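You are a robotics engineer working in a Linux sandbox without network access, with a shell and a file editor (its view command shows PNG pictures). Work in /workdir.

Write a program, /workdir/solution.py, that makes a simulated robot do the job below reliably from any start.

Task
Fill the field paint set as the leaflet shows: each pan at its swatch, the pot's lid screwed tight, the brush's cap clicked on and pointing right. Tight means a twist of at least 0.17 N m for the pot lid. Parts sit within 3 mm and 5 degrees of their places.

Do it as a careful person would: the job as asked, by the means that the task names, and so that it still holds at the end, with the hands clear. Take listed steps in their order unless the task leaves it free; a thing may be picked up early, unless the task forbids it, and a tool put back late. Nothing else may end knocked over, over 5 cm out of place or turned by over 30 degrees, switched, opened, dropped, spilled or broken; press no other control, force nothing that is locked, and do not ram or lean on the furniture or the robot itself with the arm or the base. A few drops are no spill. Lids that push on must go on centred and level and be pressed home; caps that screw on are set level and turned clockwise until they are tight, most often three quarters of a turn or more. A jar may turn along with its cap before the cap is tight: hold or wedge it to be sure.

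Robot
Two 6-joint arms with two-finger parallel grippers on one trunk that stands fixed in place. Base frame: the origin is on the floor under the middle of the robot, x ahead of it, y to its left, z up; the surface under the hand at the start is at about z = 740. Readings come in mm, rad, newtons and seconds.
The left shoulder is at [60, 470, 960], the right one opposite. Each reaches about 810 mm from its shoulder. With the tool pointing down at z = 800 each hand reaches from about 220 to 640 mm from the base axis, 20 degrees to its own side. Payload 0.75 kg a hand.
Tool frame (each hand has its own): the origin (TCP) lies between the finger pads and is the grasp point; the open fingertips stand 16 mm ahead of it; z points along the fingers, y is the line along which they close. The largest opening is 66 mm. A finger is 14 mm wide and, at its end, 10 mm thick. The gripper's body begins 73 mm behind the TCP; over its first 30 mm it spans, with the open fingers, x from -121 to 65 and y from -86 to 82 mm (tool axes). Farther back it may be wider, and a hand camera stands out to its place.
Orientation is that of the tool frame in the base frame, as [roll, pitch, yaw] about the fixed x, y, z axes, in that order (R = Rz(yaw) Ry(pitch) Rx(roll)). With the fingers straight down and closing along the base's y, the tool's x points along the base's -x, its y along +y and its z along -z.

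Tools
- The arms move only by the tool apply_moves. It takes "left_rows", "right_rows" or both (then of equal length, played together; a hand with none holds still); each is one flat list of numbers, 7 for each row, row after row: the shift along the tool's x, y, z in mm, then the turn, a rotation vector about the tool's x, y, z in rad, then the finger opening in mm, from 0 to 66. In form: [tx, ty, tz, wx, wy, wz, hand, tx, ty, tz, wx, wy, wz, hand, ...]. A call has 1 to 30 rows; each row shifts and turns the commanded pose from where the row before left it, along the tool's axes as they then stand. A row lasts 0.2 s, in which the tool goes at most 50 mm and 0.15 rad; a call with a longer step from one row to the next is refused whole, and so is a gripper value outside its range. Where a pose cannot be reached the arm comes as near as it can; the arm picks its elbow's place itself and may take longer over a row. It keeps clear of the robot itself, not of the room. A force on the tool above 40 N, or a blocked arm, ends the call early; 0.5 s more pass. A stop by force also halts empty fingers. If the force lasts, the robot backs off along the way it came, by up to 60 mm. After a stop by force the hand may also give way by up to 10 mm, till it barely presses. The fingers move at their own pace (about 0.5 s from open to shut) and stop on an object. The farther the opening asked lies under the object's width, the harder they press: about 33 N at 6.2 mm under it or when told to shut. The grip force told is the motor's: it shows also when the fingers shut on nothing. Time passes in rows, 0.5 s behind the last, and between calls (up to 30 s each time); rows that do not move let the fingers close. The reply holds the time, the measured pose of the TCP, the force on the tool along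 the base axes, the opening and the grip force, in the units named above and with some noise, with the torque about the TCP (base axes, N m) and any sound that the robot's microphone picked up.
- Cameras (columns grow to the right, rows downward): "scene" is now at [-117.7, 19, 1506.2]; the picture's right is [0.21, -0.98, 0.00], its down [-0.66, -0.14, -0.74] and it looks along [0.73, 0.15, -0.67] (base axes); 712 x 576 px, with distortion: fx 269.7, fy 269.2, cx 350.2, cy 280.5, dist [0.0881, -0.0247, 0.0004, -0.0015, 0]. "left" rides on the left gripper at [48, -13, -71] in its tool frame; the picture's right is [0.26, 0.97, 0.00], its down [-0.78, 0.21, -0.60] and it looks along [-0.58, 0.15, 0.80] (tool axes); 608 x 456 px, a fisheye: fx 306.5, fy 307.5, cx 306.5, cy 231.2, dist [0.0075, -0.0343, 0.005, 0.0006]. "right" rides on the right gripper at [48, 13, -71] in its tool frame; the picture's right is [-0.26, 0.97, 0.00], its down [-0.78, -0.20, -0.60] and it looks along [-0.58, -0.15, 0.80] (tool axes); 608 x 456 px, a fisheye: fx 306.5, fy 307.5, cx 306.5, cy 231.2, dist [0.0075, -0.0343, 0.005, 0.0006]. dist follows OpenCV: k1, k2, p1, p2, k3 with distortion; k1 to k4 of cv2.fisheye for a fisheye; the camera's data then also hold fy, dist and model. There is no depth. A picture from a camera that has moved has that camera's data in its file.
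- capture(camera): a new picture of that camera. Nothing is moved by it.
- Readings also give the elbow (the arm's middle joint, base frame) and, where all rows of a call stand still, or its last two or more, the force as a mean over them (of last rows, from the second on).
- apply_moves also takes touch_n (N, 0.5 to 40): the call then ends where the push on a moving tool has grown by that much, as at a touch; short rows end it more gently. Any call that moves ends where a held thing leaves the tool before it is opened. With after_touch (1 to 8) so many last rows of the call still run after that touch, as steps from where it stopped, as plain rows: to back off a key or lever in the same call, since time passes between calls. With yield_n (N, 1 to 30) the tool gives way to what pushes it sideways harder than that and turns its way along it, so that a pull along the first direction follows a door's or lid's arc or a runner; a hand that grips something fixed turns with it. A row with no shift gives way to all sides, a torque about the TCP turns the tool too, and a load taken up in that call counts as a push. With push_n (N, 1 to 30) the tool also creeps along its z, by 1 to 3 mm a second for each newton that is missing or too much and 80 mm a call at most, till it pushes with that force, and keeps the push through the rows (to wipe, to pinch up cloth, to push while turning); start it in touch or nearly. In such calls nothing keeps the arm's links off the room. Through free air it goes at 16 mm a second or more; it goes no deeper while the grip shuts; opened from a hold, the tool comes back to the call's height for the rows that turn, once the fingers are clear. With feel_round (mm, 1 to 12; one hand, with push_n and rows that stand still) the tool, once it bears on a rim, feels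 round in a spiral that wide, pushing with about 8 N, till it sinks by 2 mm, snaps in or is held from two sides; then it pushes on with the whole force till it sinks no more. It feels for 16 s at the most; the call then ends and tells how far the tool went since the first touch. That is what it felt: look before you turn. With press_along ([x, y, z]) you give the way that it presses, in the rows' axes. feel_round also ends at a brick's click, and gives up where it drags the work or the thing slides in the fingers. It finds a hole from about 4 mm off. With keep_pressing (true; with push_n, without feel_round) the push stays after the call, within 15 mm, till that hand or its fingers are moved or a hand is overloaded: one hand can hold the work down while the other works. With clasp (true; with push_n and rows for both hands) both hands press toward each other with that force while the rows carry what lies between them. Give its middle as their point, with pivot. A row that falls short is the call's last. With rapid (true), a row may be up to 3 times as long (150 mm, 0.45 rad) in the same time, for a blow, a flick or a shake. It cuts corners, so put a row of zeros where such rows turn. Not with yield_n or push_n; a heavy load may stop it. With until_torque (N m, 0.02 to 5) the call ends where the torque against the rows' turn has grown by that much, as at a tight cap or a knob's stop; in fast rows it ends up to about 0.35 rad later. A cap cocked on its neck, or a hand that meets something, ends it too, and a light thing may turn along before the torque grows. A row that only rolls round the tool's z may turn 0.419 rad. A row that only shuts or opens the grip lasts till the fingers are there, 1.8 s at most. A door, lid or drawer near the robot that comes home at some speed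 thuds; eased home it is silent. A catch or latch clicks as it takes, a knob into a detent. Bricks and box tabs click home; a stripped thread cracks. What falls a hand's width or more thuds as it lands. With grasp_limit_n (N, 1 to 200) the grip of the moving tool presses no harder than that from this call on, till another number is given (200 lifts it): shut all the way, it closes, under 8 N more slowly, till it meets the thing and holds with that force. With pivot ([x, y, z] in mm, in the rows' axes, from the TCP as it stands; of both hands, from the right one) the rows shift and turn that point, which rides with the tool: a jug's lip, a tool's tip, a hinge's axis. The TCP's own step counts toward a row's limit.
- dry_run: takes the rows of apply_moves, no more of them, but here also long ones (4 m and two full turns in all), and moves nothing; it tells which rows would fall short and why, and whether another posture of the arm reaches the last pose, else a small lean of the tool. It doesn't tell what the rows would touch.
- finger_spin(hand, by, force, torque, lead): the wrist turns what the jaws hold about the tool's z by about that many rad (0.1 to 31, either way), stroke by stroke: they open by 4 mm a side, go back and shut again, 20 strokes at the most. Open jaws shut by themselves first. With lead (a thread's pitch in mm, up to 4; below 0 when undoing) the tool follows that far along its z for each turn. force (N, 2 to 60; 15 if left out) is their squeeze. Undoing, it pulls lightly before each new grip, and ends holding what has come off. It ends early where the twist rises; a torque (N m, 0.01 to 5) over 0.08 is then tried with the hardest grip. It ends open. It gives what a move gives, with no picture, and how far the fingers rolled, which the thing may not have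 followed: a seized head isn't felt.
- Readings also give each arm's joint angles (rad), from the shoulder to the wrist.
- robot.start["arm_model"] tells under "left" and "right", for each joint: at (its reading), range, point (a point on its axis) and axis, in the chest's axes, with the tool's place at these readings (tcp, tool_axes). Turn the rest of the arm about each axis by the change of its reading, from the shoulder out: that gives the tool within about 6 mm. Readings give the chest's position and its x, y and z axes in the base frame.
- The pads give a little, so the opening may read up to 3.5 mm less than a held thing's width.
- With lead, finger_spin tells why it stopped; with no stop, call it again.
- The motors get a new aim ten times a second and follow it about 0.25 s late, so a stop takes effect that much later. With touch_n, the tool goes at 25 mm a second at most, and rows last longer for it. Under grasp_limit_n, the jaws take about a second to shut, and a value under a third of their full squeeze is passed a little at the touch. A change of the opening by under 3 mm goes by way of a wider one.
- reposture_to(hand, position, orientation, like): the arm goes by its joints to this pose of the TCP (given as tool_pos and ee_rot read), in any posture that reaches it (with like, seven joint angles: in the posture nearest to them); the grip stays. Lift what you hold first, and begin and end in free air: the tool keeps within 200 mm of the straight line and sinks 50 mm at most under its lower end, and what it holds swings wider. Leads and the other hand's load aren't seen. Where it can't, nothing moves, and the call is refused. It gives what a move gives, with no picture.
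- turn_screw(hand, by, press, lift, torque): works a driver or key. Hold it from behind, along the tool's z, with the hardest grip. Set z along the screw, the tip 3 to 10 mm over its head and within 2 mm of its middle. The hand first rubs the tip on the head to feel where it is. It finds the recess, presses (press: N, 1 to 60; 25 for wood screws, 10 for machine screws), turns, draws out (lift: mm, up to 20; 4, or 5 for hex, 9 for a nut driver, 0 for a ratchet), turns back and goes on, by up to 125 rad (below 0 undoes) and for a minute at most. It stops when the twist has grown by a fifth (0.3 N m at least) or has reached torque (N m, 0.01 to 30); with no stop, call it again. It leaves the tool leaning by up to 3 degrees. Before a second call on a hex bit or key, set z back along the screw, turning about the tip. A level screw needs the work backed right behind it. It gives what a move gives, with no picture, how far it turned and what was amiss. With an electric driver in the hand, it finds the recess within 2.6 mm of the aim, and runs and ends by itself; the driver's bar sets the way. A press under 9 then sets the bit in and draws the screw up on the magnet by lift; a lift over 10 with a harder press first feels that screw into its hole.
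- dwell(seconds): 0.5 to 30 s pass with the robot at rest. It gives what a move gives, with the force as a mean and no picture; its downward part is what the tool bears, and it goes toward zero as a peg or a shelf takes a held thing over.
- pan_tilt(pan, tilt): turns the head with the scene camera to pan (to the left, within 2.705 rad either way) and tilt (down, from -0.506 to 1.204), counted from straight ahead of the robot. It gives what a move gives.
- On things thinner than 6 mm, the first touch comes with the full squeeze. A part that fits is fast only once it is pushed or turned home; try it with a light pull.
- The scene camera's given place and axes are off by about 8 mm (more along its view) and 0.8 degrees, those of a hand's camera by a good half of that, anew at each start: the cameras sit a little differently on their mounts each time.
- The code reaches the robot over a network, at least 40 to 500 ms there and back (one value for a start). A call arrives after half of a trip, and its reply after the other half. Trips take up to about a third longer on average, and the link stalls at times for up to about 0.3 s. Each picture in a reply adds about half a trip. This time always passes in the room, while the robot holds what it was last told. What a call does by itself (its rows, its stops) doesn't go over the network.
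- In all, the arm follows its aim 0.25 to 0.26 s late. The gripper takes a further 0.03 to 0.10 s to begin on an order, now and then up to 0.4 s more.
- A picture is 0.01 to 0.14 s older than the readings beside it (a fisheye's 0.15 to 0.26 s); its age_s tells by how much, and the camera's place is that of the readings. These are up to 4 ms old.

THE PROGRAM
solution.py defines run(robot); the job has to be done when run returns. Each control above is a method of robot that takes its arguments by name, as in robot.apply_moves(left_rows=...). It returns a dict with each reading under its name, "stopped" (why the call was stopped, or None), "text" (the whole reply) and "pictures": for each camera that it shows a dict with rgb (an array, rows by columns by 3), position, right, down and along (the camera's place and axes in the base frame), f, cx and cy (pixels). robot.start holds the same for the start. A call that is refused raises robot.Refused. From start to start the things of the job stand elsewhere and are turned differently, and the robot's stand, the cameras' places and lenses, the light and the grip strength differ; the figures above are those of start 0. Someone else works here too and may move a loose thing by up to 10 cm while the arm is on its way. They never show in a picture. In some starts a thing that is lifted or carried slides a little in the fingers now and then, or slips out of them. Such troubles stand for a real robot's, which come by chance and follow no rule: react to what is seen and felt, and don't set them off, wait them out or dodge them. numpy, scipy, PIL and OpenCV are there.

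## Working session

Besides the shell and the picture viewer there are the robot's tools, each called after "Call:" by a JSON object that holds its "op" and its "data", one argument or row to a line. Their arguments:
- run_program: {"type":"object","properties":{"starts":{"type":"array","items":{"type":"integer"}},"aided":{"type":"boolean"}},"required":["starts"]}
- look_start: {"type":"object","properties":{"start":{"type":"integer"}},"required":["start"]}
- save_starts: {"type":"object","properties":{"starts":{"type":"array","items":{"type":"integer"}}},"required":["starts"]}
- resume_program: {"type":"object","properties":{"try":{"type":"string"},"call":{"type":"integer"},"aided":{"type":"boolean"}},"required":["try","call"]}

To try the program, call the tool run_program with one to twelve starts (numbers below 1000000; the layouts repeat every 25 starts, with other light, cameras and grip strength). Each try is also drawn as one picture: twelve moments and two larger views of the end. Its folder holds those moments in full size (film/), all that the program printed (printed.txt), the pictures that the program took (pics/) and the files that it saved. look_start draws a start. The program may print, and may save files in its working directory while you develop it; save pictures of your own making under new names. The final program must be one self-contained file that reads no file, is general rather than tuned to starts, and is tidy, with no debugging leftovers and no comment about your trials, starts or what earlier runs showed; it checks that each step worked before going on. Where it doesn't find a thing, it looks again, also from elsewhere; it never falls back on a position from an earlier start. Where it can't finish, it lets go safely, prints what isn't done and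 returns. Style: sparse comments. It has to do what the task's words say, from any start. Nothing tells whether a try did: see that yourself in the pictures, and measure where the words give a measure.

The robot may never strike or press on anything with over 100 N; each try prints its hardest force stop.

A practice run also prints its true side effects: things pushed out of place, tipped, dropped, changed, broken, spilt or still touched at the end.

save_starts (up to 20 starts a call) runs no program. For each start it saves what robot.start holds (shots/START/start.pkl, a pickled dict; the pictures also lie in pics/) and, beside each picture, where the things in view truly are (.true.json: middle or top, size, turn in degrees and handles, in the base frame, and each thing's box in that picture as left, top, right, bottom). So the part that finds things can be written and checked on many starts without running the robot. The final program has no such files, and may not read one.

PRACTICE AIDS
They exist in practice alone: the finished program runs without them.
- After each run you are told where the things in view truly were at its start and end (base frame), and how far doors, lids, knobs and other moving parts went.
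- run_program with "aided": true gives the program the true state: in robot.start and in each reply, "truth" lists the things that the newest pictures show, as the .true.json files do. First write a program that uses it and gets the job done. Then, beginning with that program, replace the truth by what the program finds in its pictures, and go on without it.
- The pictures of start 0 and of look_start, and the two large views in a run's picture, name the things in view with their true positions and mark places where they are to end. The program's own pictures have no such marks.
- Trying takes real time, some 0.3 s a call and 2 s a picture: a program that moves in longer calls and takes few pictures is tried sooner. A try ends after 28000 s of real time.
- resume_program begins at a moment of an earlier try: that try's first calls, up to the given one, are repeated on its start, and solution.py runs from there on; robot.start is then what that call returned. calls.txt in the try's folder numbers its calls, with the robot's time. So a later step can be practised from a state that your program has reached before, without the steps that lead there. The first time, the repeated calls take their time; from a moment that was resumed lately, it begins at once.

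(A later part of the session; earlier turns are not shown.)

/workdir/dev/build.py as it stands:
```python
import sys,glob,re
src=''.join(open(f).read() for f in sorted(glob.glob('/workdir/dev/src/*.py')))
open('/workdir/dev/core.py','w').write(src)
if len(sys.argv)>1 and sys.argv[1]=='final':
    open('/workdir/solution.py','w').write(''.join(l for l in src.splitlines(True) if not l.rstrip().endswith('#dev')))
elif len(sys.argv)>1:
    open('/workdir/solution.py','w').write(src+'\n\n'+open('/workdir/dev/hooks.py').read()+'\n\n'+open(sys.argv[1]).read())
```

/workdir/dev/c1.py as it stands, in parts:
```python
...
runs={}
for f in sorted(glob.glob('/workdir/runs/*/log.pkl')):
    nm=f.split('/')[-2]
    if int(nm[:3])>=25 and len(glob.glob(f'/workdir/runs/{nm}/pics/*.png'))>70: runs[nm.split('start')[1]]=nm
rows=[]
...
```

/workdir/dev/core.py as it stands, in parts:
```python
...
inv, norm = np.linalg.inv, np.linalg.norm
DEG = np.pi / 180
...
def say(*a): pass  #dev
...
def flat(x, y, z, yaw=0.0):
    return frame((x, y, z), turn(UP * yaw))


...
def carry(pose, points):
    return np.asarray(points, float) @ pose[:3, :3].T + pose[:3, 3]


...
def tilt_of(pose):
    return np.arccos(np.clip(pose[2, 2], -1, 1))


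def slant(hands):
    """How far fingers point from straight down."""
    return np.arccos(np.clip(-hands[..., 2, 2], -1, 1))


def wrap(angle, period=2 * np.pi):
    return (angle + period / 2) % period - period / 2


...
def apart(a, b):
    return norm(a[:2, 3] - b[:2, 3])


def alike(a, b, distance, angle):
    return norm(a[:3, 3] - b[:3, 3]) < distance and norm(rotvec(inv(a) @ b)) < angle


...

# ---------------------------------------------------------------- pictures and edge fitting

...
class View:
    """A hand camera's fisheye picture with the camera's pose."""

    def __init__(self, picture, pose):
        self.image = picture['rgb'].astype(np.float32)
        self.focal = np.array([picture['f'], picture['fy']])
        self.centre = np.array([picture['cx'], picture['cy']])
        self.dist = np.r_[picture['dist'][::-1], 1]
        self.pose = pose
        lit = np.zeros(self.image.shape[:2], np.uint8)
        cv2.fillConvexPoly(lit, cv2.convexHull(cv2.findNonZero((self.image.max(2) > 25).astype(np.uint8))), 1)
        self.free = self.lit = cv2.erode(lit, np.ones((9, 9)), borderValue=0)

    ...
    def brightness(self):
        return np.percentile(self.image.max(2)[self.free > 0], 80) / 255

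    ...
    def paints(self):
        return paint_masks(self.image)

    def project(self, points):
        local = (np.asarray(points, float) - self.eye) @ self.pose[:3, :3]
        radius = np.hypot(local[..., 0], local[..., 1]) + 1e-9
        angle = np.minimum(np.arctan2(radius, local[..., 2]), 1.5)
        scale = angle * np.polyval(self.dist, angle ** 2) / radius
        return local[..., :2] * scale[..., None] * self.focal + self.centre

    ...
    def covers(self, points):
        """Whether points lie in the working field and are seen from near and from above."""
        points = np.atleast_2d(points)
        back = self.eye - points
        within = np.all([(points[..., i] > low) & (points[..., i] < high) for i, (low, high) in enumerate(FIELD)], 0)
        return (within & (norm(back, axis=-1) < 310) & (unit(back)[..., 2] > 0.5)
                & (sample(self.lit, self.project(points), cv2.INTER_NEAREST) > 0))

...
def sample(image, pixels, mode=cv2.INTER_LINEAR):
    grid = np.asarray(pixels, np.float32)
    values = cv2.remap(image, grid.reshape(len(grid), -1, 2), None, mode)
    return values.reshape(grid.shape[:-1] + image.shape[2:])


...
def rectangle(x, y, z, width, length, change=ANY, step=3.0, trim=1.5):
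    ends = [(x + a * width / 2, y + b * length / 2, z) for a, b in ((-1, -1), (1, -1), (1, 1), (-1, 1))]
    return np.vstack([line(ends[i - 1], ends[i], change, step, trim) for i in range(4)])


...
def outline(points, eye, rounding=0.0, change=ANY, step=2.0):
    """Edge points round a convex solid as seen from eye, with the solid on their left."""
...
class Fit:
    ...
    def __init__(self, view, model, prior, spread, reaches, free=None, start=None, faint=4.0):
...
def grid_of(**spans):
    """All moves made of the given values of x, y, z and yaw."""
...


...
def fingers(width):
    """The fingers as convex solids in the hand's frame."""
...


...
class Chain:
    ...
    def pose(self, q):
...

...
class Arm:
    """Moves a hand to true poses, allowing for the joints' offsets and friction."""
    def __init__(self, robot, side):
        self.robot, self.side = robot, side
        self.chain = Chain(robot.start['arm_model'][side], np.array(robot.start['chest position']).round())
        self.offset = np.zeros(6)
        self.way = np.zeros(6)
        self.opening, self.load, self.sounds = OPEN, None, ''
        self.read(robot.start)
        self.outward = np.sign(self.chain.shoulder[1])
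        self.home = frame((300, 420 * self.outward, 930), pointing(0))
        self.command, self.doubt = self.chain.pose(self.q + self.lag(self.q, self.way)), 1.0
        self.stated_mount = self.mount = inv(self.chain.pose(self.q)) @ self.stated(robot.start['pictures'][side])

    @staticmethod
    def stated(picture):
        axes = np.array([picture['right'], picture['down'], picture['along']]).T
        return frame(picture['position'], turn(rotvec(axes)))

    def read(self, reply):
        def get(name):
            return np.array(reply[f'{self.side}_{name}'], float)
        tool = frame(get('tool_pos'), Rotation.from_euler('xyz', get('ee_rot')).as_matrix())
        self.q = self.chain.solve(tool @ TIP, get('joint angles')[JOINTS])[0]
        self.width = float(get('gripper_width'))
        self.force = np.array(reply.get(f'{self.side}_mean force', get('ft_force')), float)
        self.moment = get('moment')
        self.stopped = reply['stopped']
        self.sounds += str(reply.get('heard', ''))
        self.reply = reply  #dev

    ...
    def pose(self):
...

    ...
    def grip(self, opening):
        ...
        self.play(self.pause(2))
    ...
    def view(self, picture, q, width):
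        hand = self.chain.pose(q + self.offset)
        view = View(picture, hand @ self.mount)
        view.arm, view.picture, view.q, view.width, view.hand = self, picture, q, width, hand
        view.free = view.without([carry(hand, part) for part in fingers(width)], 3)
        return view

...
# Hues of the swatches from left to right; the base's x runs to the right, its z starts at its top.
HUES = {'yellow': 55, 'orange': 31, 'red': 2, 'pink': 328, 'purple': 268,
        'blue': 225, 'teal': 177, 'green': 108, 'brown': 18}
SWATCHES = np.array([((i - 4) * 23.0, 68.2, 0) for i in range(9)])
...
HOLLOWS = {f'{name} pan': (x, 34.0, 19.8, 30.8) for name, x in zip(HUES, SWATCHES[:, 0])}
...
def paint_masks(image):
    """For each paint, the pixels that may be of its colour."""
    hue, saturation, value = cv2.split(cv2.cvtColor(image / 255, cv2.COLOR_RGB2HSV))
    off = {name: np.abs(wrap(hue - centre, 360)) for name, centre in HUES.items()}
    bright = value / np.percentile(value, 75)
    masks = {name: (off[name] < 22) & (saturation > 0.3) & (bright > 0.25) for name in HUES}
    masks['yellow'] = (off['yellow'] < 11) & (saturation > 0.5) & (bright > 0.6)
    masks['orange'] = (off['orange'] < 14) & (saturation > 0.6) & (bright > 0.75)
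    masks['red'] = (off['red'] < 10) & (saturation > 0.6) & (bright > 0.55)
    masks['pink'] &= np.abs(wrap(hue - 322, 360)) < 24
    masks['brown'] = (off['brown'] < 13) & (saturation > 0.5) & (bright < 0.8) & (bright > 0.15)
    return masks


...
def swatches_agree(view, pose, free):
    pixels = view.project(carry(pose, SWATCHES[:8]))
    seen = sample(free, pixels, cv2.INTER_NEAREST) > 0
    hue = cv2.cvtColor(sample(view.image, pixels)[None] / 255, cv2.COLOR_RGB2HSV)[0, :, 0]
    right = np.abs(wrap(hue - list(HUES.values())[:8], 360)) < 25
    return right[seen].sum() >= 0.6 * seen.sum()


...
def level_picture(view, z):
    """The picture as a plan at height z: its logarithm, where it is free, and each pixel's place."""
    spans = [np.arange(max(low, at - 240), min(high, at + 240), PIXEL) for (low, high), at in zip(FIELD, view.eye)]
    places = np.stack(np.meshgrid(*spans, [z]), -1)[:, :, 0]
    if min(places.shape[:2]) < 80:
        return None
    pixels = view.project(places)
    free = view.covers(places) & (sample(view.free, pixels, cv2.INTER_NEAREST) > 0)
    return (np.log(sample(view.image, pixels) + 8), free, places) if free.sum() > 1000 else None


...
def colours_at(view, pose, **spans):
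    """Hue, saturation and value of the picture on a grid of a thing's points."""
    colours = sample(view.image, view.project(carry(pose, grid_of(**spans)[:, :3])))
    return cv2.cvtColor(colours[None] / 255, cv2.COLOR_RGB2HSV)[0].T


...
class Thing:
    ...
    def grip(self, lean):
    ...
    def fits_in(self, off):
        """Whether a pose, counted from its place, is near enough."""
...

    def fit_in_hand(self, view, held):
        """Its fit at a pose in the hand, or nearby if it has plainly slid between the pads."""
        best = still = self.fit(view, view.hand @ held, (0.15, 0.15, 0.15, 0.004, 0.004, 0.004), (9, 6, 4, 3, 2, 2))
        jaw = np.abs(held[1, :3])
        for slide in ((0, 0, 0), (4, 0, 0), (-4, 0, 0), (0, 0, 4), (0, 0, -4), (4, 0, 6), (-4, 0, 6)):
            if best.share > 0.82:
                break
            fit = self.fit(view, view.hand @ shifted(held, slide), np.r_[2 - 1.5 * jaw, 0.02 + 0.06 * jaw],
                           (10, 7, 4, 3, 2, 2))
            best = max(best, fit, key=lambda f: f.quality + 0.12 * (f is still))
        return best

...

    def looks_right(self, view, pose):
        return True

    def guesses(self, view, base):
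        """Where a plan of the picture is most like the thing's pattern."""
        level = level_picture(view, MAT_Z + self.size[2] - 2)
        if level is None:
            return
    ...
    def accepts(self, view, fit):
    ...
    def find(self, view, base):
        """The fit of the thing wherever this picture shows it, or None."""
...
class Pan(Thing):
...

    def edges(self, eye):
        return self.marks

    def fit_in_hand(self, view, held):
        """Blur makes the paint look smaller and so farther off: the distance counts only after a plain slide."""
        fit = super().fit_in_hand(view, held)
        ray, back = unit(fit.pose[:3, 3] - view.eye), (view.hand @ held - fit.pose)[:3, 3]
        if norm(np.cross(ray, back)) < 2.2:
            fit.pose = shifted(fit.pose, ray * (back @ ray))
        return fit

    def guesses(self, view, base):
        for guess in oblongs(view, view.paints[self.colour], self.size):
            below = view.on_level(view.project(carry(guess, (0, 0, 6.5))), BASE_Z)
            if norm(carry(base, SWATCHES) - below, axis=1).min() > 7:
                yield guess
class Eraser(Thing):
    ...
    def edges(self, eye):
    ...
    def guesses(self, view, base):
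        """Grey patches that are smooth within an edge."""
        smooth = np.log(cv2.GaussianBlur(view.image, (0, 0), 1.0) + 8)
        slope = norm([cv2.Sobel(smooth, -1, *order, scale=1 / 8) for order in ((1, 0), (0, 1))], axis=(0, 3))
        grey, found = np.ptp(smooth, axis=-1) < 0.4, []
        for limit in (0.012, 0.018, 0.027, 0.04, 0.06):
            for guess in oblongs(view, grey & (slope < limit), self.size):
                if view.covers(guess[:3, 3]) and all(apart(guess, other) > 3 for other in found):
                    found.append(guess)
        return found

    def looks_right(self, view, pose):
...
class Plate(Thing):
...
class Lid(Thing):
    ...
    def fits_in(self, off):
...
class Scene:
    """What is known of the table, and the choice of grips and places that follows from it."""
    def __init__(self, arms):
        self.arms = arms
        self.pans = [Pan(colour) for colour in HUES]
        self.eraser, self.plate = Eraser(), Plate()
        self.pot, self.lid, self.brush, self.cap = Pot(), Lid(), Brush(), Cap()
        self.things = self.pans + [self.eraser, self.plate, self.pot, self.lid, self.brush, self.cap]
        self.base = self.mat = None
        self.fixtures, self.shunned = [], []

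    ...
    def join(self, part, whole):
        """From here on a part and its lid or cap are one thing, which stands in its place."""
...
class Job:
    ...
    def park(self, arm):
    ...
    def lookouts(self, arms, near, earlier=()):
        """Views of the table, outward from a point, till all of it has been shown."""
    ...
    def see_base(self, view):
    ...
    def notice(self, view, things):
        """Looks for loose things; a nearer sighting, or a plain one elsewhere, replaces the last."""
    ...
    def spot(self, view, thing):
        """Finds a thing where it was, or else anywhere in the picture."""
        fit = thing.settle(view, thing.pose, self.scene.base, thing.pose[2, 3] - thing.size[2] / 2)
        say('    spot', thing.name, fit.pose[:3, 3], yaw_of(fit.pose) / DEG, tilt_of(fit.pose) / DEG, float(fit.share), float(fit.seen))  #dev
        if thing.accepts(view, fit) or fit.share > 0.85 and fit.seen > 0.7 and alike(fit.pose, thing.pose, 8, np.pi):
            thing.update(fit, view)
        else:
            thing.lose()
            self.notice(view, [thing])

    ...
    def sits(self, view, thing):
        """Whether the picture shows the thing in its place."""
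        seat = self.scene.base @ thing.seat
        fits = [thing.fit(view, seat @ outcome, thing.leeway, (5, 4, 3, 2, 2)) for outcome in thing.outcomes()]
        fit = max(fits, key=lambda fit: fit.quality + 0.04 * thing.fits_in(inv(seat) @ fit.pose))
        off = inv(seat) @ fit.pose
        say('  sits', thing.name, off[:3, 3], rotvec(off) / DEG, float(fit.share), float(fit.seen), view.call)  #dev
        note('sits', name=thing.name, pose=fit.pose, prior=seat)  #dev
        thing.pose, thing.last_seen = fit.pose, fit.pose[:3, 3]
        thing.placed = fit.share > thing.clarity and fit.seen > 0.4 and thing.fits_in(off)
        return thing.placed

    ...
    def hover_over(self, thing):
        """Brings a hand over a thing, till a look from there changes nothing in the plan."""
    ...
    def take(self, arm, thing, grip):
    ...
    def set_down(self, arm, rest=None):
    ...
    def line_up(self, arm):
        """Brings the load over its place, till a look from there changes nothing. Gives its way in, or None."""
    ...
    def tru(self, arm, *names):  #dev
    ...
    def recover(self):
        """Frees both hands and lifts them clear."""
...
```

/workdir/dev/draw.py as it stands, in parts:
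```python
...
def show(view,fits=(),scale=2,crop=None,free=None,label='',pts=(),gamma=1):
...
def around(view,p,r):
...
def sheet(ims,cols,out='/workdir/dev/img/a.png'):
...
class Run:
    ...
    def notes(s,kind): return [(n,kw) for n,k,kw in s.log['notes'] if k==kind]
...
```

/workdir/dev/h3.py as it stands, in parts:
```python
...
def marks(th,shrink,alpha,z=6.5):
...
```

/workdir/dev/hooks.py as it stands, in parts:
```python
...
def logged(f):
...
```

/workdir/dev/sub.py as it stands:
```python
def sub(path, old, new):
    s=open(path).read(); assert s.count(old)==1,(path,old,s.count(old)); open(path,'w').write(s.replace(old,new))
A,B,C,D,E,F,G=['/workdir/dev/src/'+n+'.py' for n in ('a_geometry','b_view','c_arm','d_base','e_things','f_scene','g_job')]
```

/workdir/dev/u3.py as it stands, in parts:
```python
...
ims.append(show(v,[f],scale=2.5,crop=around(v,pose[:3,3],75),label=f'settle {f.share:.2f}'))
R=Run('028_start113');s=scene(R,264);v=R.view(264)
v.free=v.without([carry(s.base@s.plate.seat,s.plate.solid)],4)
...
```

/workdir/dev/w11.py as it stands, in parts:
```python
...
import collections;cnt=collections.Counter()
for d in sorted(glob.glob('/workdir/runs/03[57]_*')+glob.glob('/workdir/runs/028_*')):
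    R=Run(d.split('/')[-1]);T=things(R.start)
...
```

```bash
cd /workdir/dev; export OMP_NUM_THREADS=1 OPENBLAS_NUM_THREADS=1; cp core.py core_038.py; cat > p40.py <<'EOF'
from sub import *
sub(B,'''    def __init__(self, picture, pose):
        self.image = picture['rgb'].astype(np.float32)
''','''    def __init__(self, picture, pose, gains=1.0):
        self.image = picture['rgb'].astype(np.float32)
        self.colours = np.minimum(self.image * np.float32(gains), 255)
''')
sub(B,"np.percentile(self.image.max(2)[self.free > 0], 80)","np.percentile(self.colours.max(2)[self.free > 0], 80)")
sub(B,"paint_masks(self.image)","paint_masks(self.colours)")
sub(C,'''SIGHT = ''','''FINGER_TINT = np.array([1.07, 1.0, 0.91])
SIGHT = ''')
sub(C,'''        self.stated_mount = self.mount = inv(self.chain.pose(self.q)) @ self.stated(robot.start['pictures'][side])
''','''        picture, self.gains = robot.start['pictures'][side], 1.0
        self.stated_mount = self.mount = inv(self.chain.pose(self.q)) @ self.stated(picture)
        if 'rgb' not in picture: picture = dict(picture, rgb=cv2.imread(robot.dir + f'/pics/000_{side}.png')[:, :, ::-1])  #dev
        self.gains = self.white_balance(self.view(picture, self.q, self.width))
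''')
sub(C,'''    def read(self, reply):''','''    @staticmethod
    def white_balance(view):
        """The gains that undo the camera's colour cast, as it shows on the dark grey fingers."""
        shades = view.image[view.lit > view.free]
        gains = FINGER_TINT / shades[shades.sum(1) <= np.percentile(shades.sum(1), 60)].mean(0)
        return gains / gains.min()

    def read(self, reply):''')
sub(C,"view = View(picture, hand @ self.mount)","view = View(picture, hand @ self.mount, self.gains)")
sub(D,"sample(view.image, pixels)[None] / 255","sample(view.colours, pixels)[None] / 255")
sub(D,'''HUES = {'yellow': 55, 'orange': 31, 'red': 2, 'pink': 328, 'purple': 268,
        'blue': 225, 'teal': 177, 'green': 108, 'brown': 18}''','''HUES = {'yellow': 57, 'orange': 31, 'red': 3, 'pink': 330, 'purple': 269,
        'blue': 227, 'teal': 177, 'green': 105, 'brown': 16}''')
sub(D,"(off['yellow'] < 11)","(off['yellow'] < 13)")
sub(D,"(off['orange'] < 14)","(off['orange'] < 13)")
sub(D,"(off['brown'] < 13)","(off['brown'] < 12)")
sub(E,"return (np.log(sample(view.image, pixels) + 8), free, places)","return (np.log(sample(view.colours, pixels) + 8), free, places)")
sub(E,"colours = sample(view.image, view.project(carry(pose, grid_of(**spans)[:, :3])))","colours = sample(view.colours, view.project(carry(pose, grid_of(**spans)[:, :3])))")
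sub(E,"cv2.GaussianBlur(view.image, (0, 0), 1.0)","cv2.GaussianBlur(view.colours, (0, 0), 1.0)")
sub(E,'''    def looks_right(self, view, pose):
        return True
''','''    def looks_right(self, view, pose):
        return not self.is_another(view, pose)

    def is_another(self, view, pose):
        """Whether what lies at this pose is plainly another thing of the same shape."""
        return False
''')
sub(E,'''    def fit_in_hand(self, view, held):
        """Blur''','''    def is_another(self, view, pose):
        hue, saturation, _ = colours_at(view, pose, x=(-4, 0, 4), y=(-9, -3, 3, 9), z=[6.5])
        nearest = np.abs(wrap(hue[:, None] - list(HUES.values()), 360)).argmin(1)
        return np.mean((nearest != list(HUES).index(self.colour)) & (saturation > 0.5)) > 0.6

    def fit_in_hand(self, view, held):
        """Blur''')
sub(G,'''        if thing.accepts(view, fit) or fit.share > 0.85 and fit.seen > 0.7 and alike(fit.pose, thing.pose, 8, np.pi):
''','''        stayed = fit.share > 0.85 and fit.seen > 0.7 and alike(fit.pose, thing.pose, 8, np.pi)
        if thing.accepts(view, fit) or stayed and not thing.is_another(view, fit.pose):
''')
sub(G,'''        thing.placed = fit.share > thing.clarity and fit.seen > 0.4 and thing.fits_in(off)
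''','''        clear = fit.share > thing.clarity and fit.seen > 0.4
        thing.placed = clear and thing.fits_in(off) and not thing.is_another(view, fit.pose)
''')
EOF
python3 p40.py; python3 build.py; cat > c6.py <<'EOF'
# detection with and without balancing, under added casts
import sys,importlib,pickle,glob,cv2,numpy as np
M=importlib.import_module(sys.argv[1]); cast=np.array(eval(sys.argv[2]))
def load(f): return np.clip(cv2.imread(f)[:,:,::-1]*cast,0,255).astype(np.uint8)
class R: pass
hit,wrong={}, []
for d in sorted(glob.glob('/workdir/runs/028_*'))[::int(sys.argv[3])]:
    log=pickle.load(open(d+'/log.pkl','rb')); r=R(); r.start=log['start']
    for s in('left','right'): r.start['pictures'][s]['rgb']=load(f'{d}/pics/000_{s}.png')
    arms={s:M.Arm(r,s) for s in('left','right')}
    F=sorted((f for f in glob.glob(d+'/pics/*.png') if not f.split('/')[-1].startswith('000')),key=lambda f:int(f.split('/')[-1].split('_')[0]))
    files=dict(zip([i+1 for i,c in enumerate(log['calls']) if c[0]=='capture'],F))
    views={n:kw for n,k,kw in log['notes'] if k=='view'}
    n0,st=[(n,kw) for n,k,kw in log['notes'] if k=='scene' and kw['fixtures']][0]
    for n,kw in views.items():
        if n>n0 or n not in files or n<8: continue
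        a=arms[kw['side']]; src=[k for k in views.values() if k['side']==kw['side']][-1]; a.offset,a.mount=src['offset'],src['mount']
        pic=dict(log['calls'][n-1][2]['pictures'][kw['side']]);pic['rgb']=load(files[n]); v=a.view(pic,kw['q'],kw['width'])
        for t in M.Scene([]).things:
            fit=t.find(v,st['base']); p=st['things'][t.name]['pose']
            if fit and p is not None:
                if M.apart(fit.pose,p)<12: hit[t.name]=hit.get(t.name,0)+1
                else: wrong.append((d[-3:],n,t.name,round(float(fit.share),2)))
print(sys.argv[1:3],' '.join(f'{t.name[:6]} {hit.get(t.name,0)}' for t in M.Scene([]).things),'wrong',wrong)
EOF
(for c in "1,1,1" "1.12,0.96,0.85" "0.87,1,1.12"; do timeout 900 python3 c6.py core_038 $c 2; done > o1.txt 2>&1 &
for c in "1,1,1" "1.12,0.96,0.85" "0.87,1,1.12"; do timeout 900 python3 c6.py core $c 2; done > o2.txt 2>&1; wait); cat o1.txt o2.txt | cut -c1-900
```

```text
['core_038', '1,1,1'] yellow 29 orange 30 red pa 22 pink p 26 purple 42 blue p 19 teal p 25 green  29 brown  28 eraser 14 mixing 15 pot 21 lid 9 brush 17 cap 6 wrong [('113', 13, 'eraser', 0.93), ('113', 29, 'eraser', 0.91), ('122', 16, 'eraser', 0.99)]
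['core_038', '1.12,0.96,0.85'] yellow 28 orange 31 red pa 22 pink p 19 purple 26 blue p 18 teal p 25 green  29 brown  27 eraser 10 mixing 15 pot 21 lid 9 brush 15 cap 6 wrong [('100', 11, 'brown pan', 1.0), ('100', 43, 'brown pan', 1.0), ('104', 47, 'orange pan', 1.0), ('113', 11, 'brown pan', 1.0), ('113', 27, 'orange pan', 0.92), ('118', 11, 'brown pan', 1.0), ('118', 44, 'brown pan', 0.75), ('118', 49, 'brown pan', 0.93), ('118', 65, 'brown pan', 0.95), ('120', 35, 'orange pan', 1.0), ('120', 35, 'eraser', 0.8), ('122', 27, 'eraser', 0.78), ('122', 35, 'brown pan', 1.0)]
['core_038', '0.87,1,1.12'] yellow 12 orange 23 red pa 22 pink p 20 purple 42 blue p 19 teal p 25 green  29 brown  18 eraser 12 mixing 15 pot 21 lid 5 brush 15 cap 6 wrong [('104', 24, 'eraser', 0.82), ('113', 13, 'blue pan', 0.89), ('113', 13, 'eraser', 0.78), ('113', 18, 'pot', 0.68), ('113', 29, 'eraser', 0.91), ('118', 51, 'eraser', 0.74), ('120', 35, 'eraser', 0.8), ('122', 27, 'eraser', 0.75), ('122', 31, 'eraser', 0.74)]
['core', '1,1,1'] yellow 29 orange 31 red pa 22 pink p 26 purple 42 blue p 19 teal p 25 green  29 brown  29 eraser 14 mixing 15 pot 21 lid 9 brush 17 cap 6 wrong [('113', 13, 'blue pan', 0.91), ('113', 13, 'eraser', 0.78), ('113', 29, 'eraser', 0.91), ('122', 27, 'eraser', 0.75)]
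['core', '1.12,0.96,0.85'] yellow 29 orange 29 red pa 22 pink p 26 purple 42 blue p 19 teal p 25 green  29 brown  29 eraser 14 mixing 15 pot 21 lid 9 brush 17 cap 6 wrong [('113', 13, 'eraser', 0.88), ('113', 29, 'eraser', 0.86), ('120', 24, 'blue pan', 0.87), ('120', 35, 'eraser', 0.8), ('122', 27, 'eraser', 0.75)]
['core', '0.87,1,1.12'] yellow 29 orange 29 red pa 22 pink p 26 purple 42 blue p 18 teal p 25 green  29 brown  29 eraser 12 mixing 15 pot 21 lid 9 brush 15 cap 6 wrong [('100', 20, 'brown pan', 0.9), ('113', 13, 'blue pan', 0.89), ('113', 13, 'eraser', 0.78), ('113', 18, 'pot', 0.68), ('113', 27, 'eraser', 0.85), ('113', 29, 'eraser', 0.9), ('118', 51, 'eraser', 0.95), ('120', 35, 'eraser', 0.8), ('122', 27, 'eraser', 0.77)]
```

```bash
cd /workdir/dev; export OMP_NUM_THREADS=1 OPENBLAS_NUM_THREADS=1; cat > c7.py <<'EOF'
from t31 import *
ims=[]
for nm,n,name,cast in (('028_start113',13,'blue pan',(1,1,1)),('028_start120',24,'blue pan',(1.12,.96,.85)),('028_start100',20,'brown pan',(.87,1,1.12)),('028_start113',29,'eraser',(1,1,1)),('028_start122',27,'eraser',(1,1,1)),('028_start120',35,'eraser',(1.12,.96,.85)),('028_start118',51,'eraser',(.87,1,1.12)),('028_start113',18,'pot',(.87,1,1.12))):
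    R=Run(nm);v=R.view(n,True);a=v.arm
    v.image=np.clip(v.image*np.float32(cast),0,255).round();g=a.gains/cast;v.colours=np.minimum(v.image*np.float32(g/g.min()),255)
    st=[kw for m,kw in R.notes('scene') if kw['fixtures']][0]
    t=[t for t in Scene([]).things if t.name==name][0];f=t.find(v,st['base'])
    if f: print(nm,n,name,f.pose[:3,3],tilt_of(f.pose)/DEG,f.share,f.seen,norm(v.eye-f.pose[:3,3]));ims.append(show(v,[f],3,around(v,f.pose[:3,3],60),label=f'{nm[-3:]} {n} {name}'))
sheet(ims,4)
EOF
python3 c7.py
```

```text
028_start113 13 blue pan [324.2  105.13 750.71] 20.41956706510739 0.9148936170212766 0.7833333333333333 220.1074832193472
028_start120 24 blue pan [282.89 185.08 754.68] 6.847007660404466 0.8695652173913043 0.7666666666666667 301.95611715878346
028_start100 20 brown pan [411.9  -12.89 781.42] 7.284909997333953 0.8833333333333333 1.0 163.3243453656516
028_start113 29 eraser [422.85 159.35 759.52] 10.287162663776828 0.9130434782608695 1.0 274.06200922074
028_start122 27 eraser [462.89 228.8  758.37] 0.284647796293355 0.75 1.0 305.8365162903883
028_start120 35 eraser [437.55 272.25 753.61] 27.132730779694672 0.8108108108108109 1.0 267.74368807693764
028_start118 51 eraser [573.4  261.88 750.27] 16.325695782735338 0.9347826086956522 1.0 239.42996476080916
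028_start113 18 pot [ 339.79 -255.2   769.11] 0.3728391384918958 0.6612903225806451 1.0 301.83948065021394
```

View /workdir/dev/img/a.png

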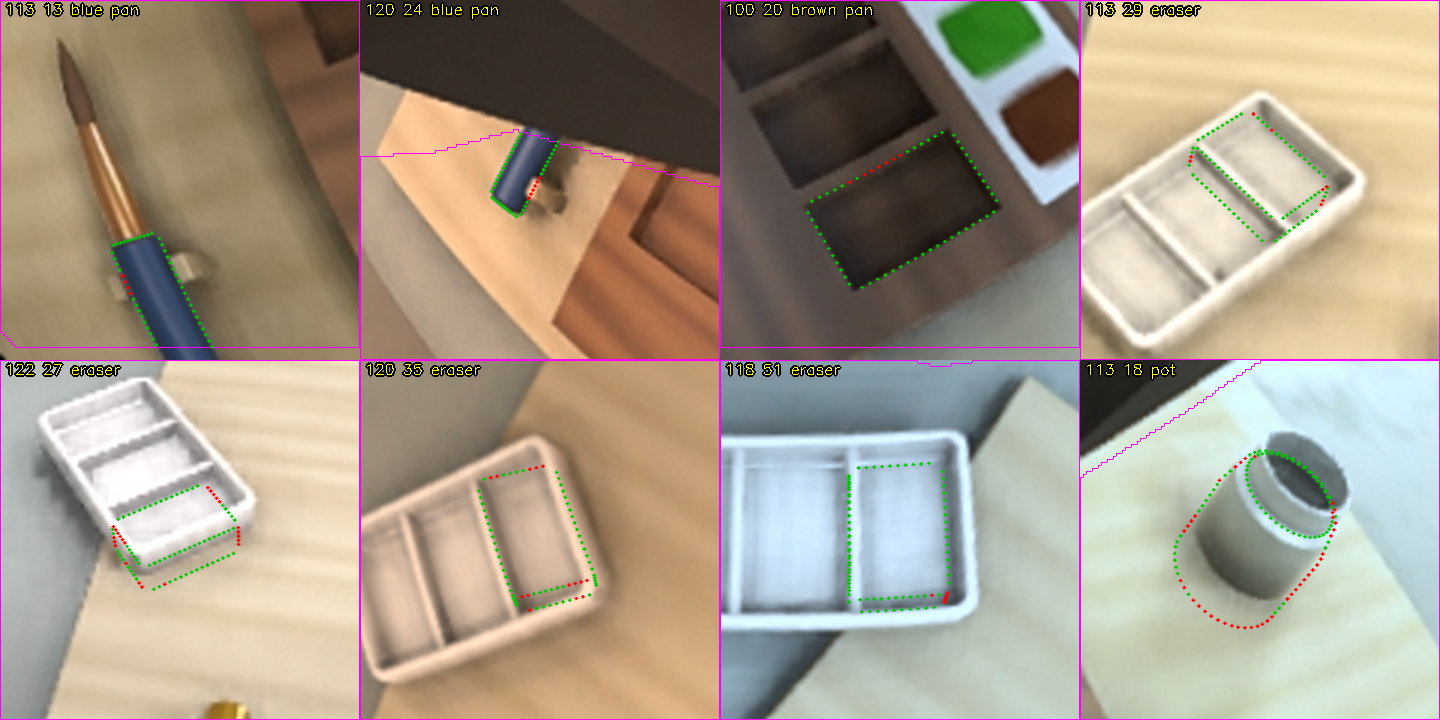

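```bash
cd /workdir/dev; export OMP_NUM_THREADS=1 OPENBLAS_NUM_THREADS=1; cat > c8.py <<'EOF'
from t31 import *
def rim(v,pose,w=17.05,l=28.05,z=6.5):
    pts=np.array([rectangle(0,0,z,w+g,l+g)[:32,:3] if 0 else rectangle(0,0,z,w,l)[:,:3]*((w+g)/w,(l+g)/l,1) for g in (1,2.5)])
    px=v.project(carry(pose,pts)); fr=sample(v.free,px,cv2.INTER_NEAREST).all(0)
    if fr.mean()<0.6: return None
    c=sample(v.colours,px).min(2).max(0)[fr]
    inner=np.median(sample(v.colours,v.project(carry(pose,grid_of(x=(-4,0,4),y=(-9,0,9),z=[z])[:,:3]))),0)
    return np.median(c)/255/v.brightness,np.median(c)/inner.max(),np.median(c)/inner.min()
P={c:[] for c in HUES};H=[]
for d in sorted(glob.glob('/workdir/runs/028_*')):
    R=Run(d.split('/')[-1]);sc=R.notes('scene')
    for n in sorted(R.views):
        later=[kw for m,kw in sc if m>=n]
        if n not in R.files or not later or not later[0]['fixtures']: continue
        s=later[0];v=R.view(n)
        if any(s['loads']): continue
        for i,c in enumerate(HUES):
            t=s['things'][c+' pan']
            if t['pose'] is not None and v.covers(t['pose'][:3,3])[0]:
                f=Pan(c).fit(v,t['pose'],(3,3,1,.01,.01,.05),(5,3,2,2))
                if f.share>0.85:
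                    r=rim(v,f.pose)
                    if r: P[c].append(r)
            p=s['base']@flat(*HOLLOWS[c+' pan'][:2],0)
            if not any(s['things'][k+' pan']['placed'] for k in list(HUES)[max(0,i-2):i+3]) and v.covers(p[:3,3])[0]:
                r=rim(v,p,19.8,30.8,0)
                if r: H.append(r)
q=(0,1,5,50,95,99,100)
for c in P: print(c,len(P[c]),*np.percentile(P[c],(0,1,5,50),axis=0).T)
print('hollow',len(H),*np.percentile(H,(50,95,99,100),axis=0).T)
EOF
timeout 500 python3 c8.py
```

```text
yellow 143 [0.52 0.55 0.58 0.74] [0.59 0.61 0.64 0.74] [ 1.78  1.83  2.16 14.4 ]
orange 164 [0.56 0.58 0.62 0.75] [0.57 0.59 0.65 0.74] [1.25 1.84 2.27 6.79]
red 192 [0.56 0.58 0.62 0.78] [0.64 0.67 0.7  0.82] [2.53 2.59 2.93 5.05]
pink 166 [0.6  0.62 0.68 0.83] [0.59 0.66 0.72 0.81] [1.35 1.45 1.64 2.13]
purple 205 [0.6  0.66 0.7  0.84] [0.85 0.94 1.02 1.23] [1.59 2.11 2.46 3.61]
blue 182 [0.6  0.68 0.72 0.84] [0.75 0.82 0.87 1.04] [1.37 1.75 2.06 3.78]
teal 221 [0.57 0.59 0.66 0.81] [0.86 0.89 0.95 1.16] [1.71 1.81 2.87 5.74]
green 268 [0.55 0.57 0.65 0.79] [0.87 0.9  0.98 1.21] [1.58 1.79 2.73 4.49]
brown 243 [0.37 0.59 0.66 0.86] [0.95 1.04 1.17 1.51] [1.44 1.53 2.29 4.29]
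hollow 145 [0.38 0.58 0.64 0.65] [0.8  1.13 1.22 1.26] [1.39 1.94 2.05 2.16]
```

```bash
cd /workdir/dev; export OMP_NUM_THREADS=1 OPENBLAS_NUM_THREADS=1; cat > p41.py <<'EOF'
from sub import *
sub(E,'''        """Whether what lies at this pose is plainly another thing of the same shape."""''','''        """Whether what lies at this pose is plainly something else with the same outline."""''')
sub(E,'''    def is_another(self, view, pose):
        hue, saturation, _ = colours_at(view, pose, x=(-4, 0, 4), y=(-9, -3, 3, 9), z=[6.5])
        nearest = np.abs(wrap(hue[:, None] - list(HUES.values()), 360)).argmin(1)
        return np.mean((nearest != list(HUES).index(self.colour)) & (saturation > 0.5)) > 0.6
''','''    def is_another(self, view, pose):
        """Another paint, or an empty hollow, which lacks the white rim."""
        hue, saturation, _ = colours_at(view, pose, x=(-4, 0, 4), y=(-9, -3, 3, 9), z=[6.5])
        nearest = np.abs(wrap(hue[:, None] - list(HUES.values()), 360)).argmin(1)
        rims = view.project(carry(pose, [self.marks[:, :3] * (1 + out / 17, 1 + out / 28, 1) for out in (1, 2.5)]))
        white = np.percentile(sample(view.colours, rims).min(2).max(0), 65) / 255 / view.brightness
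        return white < 0.45 or np.mean((nearest != list(HUES).index(self.colour)) & (saturation > 0.5)) > 0.6
''')
sub(E,'''    def edges(self, eye):
        return np.vstack([self.marks, outline(self.shell, eye, 1.3, step=3)])
''','''    def edges(self, eye):
        return np.vstack([self.marks, outline(self.shell, eye, 1.3, step=3)])

    def grips(self):
        """Where its sides are blocked, the fingers go into the outer wells and take it by the two ribs."""
        ribs = [flat(0, 0, -3.5, heading * DEG) @ self.grip(lean)
                for heading, lean in product((90, -90), self.leans[:-2])]
        return np.vstack([super().grips(), ribs])

    def widths(self, grips):
        return np.where(np.abs(grips[..., 0, 1]) > 0.7, 30.8, self.size[1])

    def awkwardness(self, grips):
        return super().awkwardness(grips) + 8 * (self.widths(grips) < 40)
''')
EOF
python3 p41.py; python3 build.py; cat > c9.py <<'EOF'
from t31 import *
N=0;bad=[];H=[]
for d in sorted(glob.glob('/workdir/runs/028_*')):
    R=Run(d.split('/')[-1]);sc=R.notes('scene')
    for n in sorted(R.views):
        later=[kw for m,kw in sc if m>=n]
        if n not in R.files or not later or not later[0]['fixtures']: continue
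        s=later[0];v=R.view(n)
        if any(s['loads']): continue
        for i,c in enumerate(HUES):
            t=s['things'][c+' pan']
            if t['pose'] is not None and norm(v.eye-t['pose'][:3,3])<300:
                f=Pan(c).fit(v,t['pose'],(3,3,1,.01,.01,.05),(5,3,2,2))
                if f.share>0.8 and f.seen>0.4:
                    N+=1
                    if Pan(c).is_another(v,f.pose): bad.append(show(v,[f],3,around(v,f.pose[:3,3],50),label=f'{d[-3:]} {n} {c} {f.seen:.2f}'))
            p=s['base']@flat(*HOLLOWS[c+' pan'][:2],-6.5)
            if not any(s['things'][k+' pan']['placed'] for k in list(HUES)[max(0,i-2):i+3]) and v.covers(p[:3,3])[0]:
                H.append(Pan('brown').is_another(v,p))
print(N,len(bad),np.mean(H))
if bad: sheet(bad[:20],5)
EOF
timeout 500 python3 c9.py
```

```text
2303 1 0.957345971563981
```

View /workdir/dev/img/a.png

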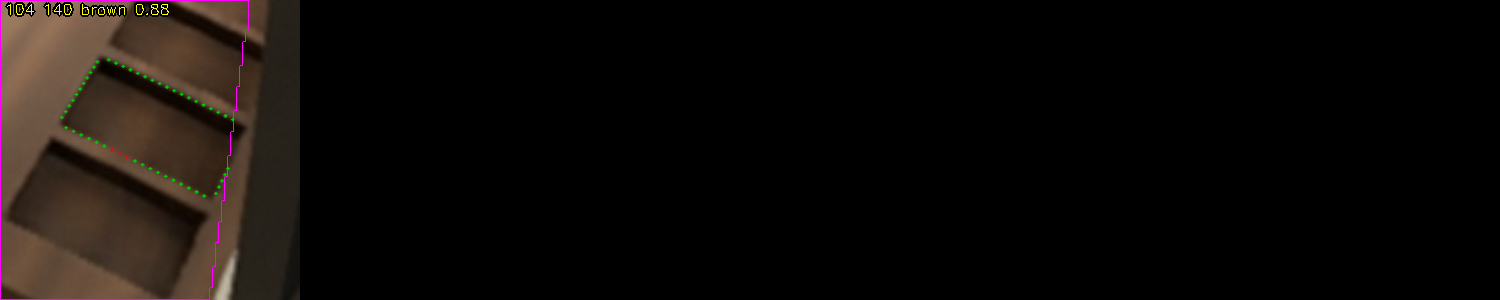

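```bash
cd /workdir/dev; cat > drops.py <<'EOF'
import random
DROP={'armed':False}
_play=Arm.play
def play(self,rows,**o):
    if DROP['armed'] and self.load and len(rows)>7:
        DROP['armed']=False
        k=random.randrange(2,min(len(rows),28)-3); w=self.width+5
        rows=[r if i<k else r[:6]+[min(66,w)] for i,r in enumerate(rows[:k+3])]+[[0.]*6+[min(66,w)]]*3
        name=self.load.name
        _play(self,rows); self.opening=min(66,w)
        self.command,self.way,self.doubt=self.chain.pose(self.q),np.zeros(6),1.0
        T=self.robot.capture(camera=self.side).get('truth') or []; T=T['things'] if isinstance(T,dict) else T
        say('  DROP',name,'row',k,'hand',self.pose[:3,3],'slant',slant(self.pose)/DEG,[(t['centre'],t['yaw'],t['tilt']) for t in T if name.split()[0] in t['name']])
        self.stopped='dropped'
        return
    _play(self,rows,**o)
Arm.play=play
EOF
cat drops.py > x21.py; cat >> x21.py <<'EOF'
def fill(self):
    s=self.scene
    for thing in s.things:
        say('==',thing.name)
        try:
            if thing is s.plate:
                g=Plate.grips; Plate.grips=lambda self:(lambda G:G[self.widths(G)<40] if not self.ribbed else G)(g(self)); thing.ribbed=False
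                try:
                    arm,grip,rest=self.hover_over(thing); self.take(arm,thing,grip); thing.ribbed=True; self.set_down(arm,rest)
                except Trouble as t: say('  TROUBLE ribs',t); self.recover()
                thing.ribbed=True
            if thing is s.cap: thing.mouth_seen=True
            arm,grip,rest=self.hover_over(thing); self.take(arm,thing,grip); DROP['armed']=True
            if rest is None: self.line_up(arm)
            self.set_down(arm,rest)
        except Trouble as t:
            say('  TROUBLE',t); self.recover(); DROP['armed']=False
            if thing.pose is None:
                v=next(self.lookouts(self.arms,thing.last_seen)); self.see_base(v); self.notice(v,[thing])
                say('  refound',thing.name,None if thing.pose is None else (thing.pose[:3,3],tilt_of(thing.pose)/DEG),self.tru(v.arm,thing.name.split()[0]))
    for a in self.arms: self.park(a)
    T=a.robot.capture(camera='scene')['truth']; T=T['things'] if isinstance(T,dict) else T
    for t in T: say('END',t['name'],t['centre'],t['yaw'],t['tilt'])
    raise RuntimeError('enough')
Job.fill=fill
run=logged(run)
EOF
python3 build.py x21.py
```

```text
(no output)
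```

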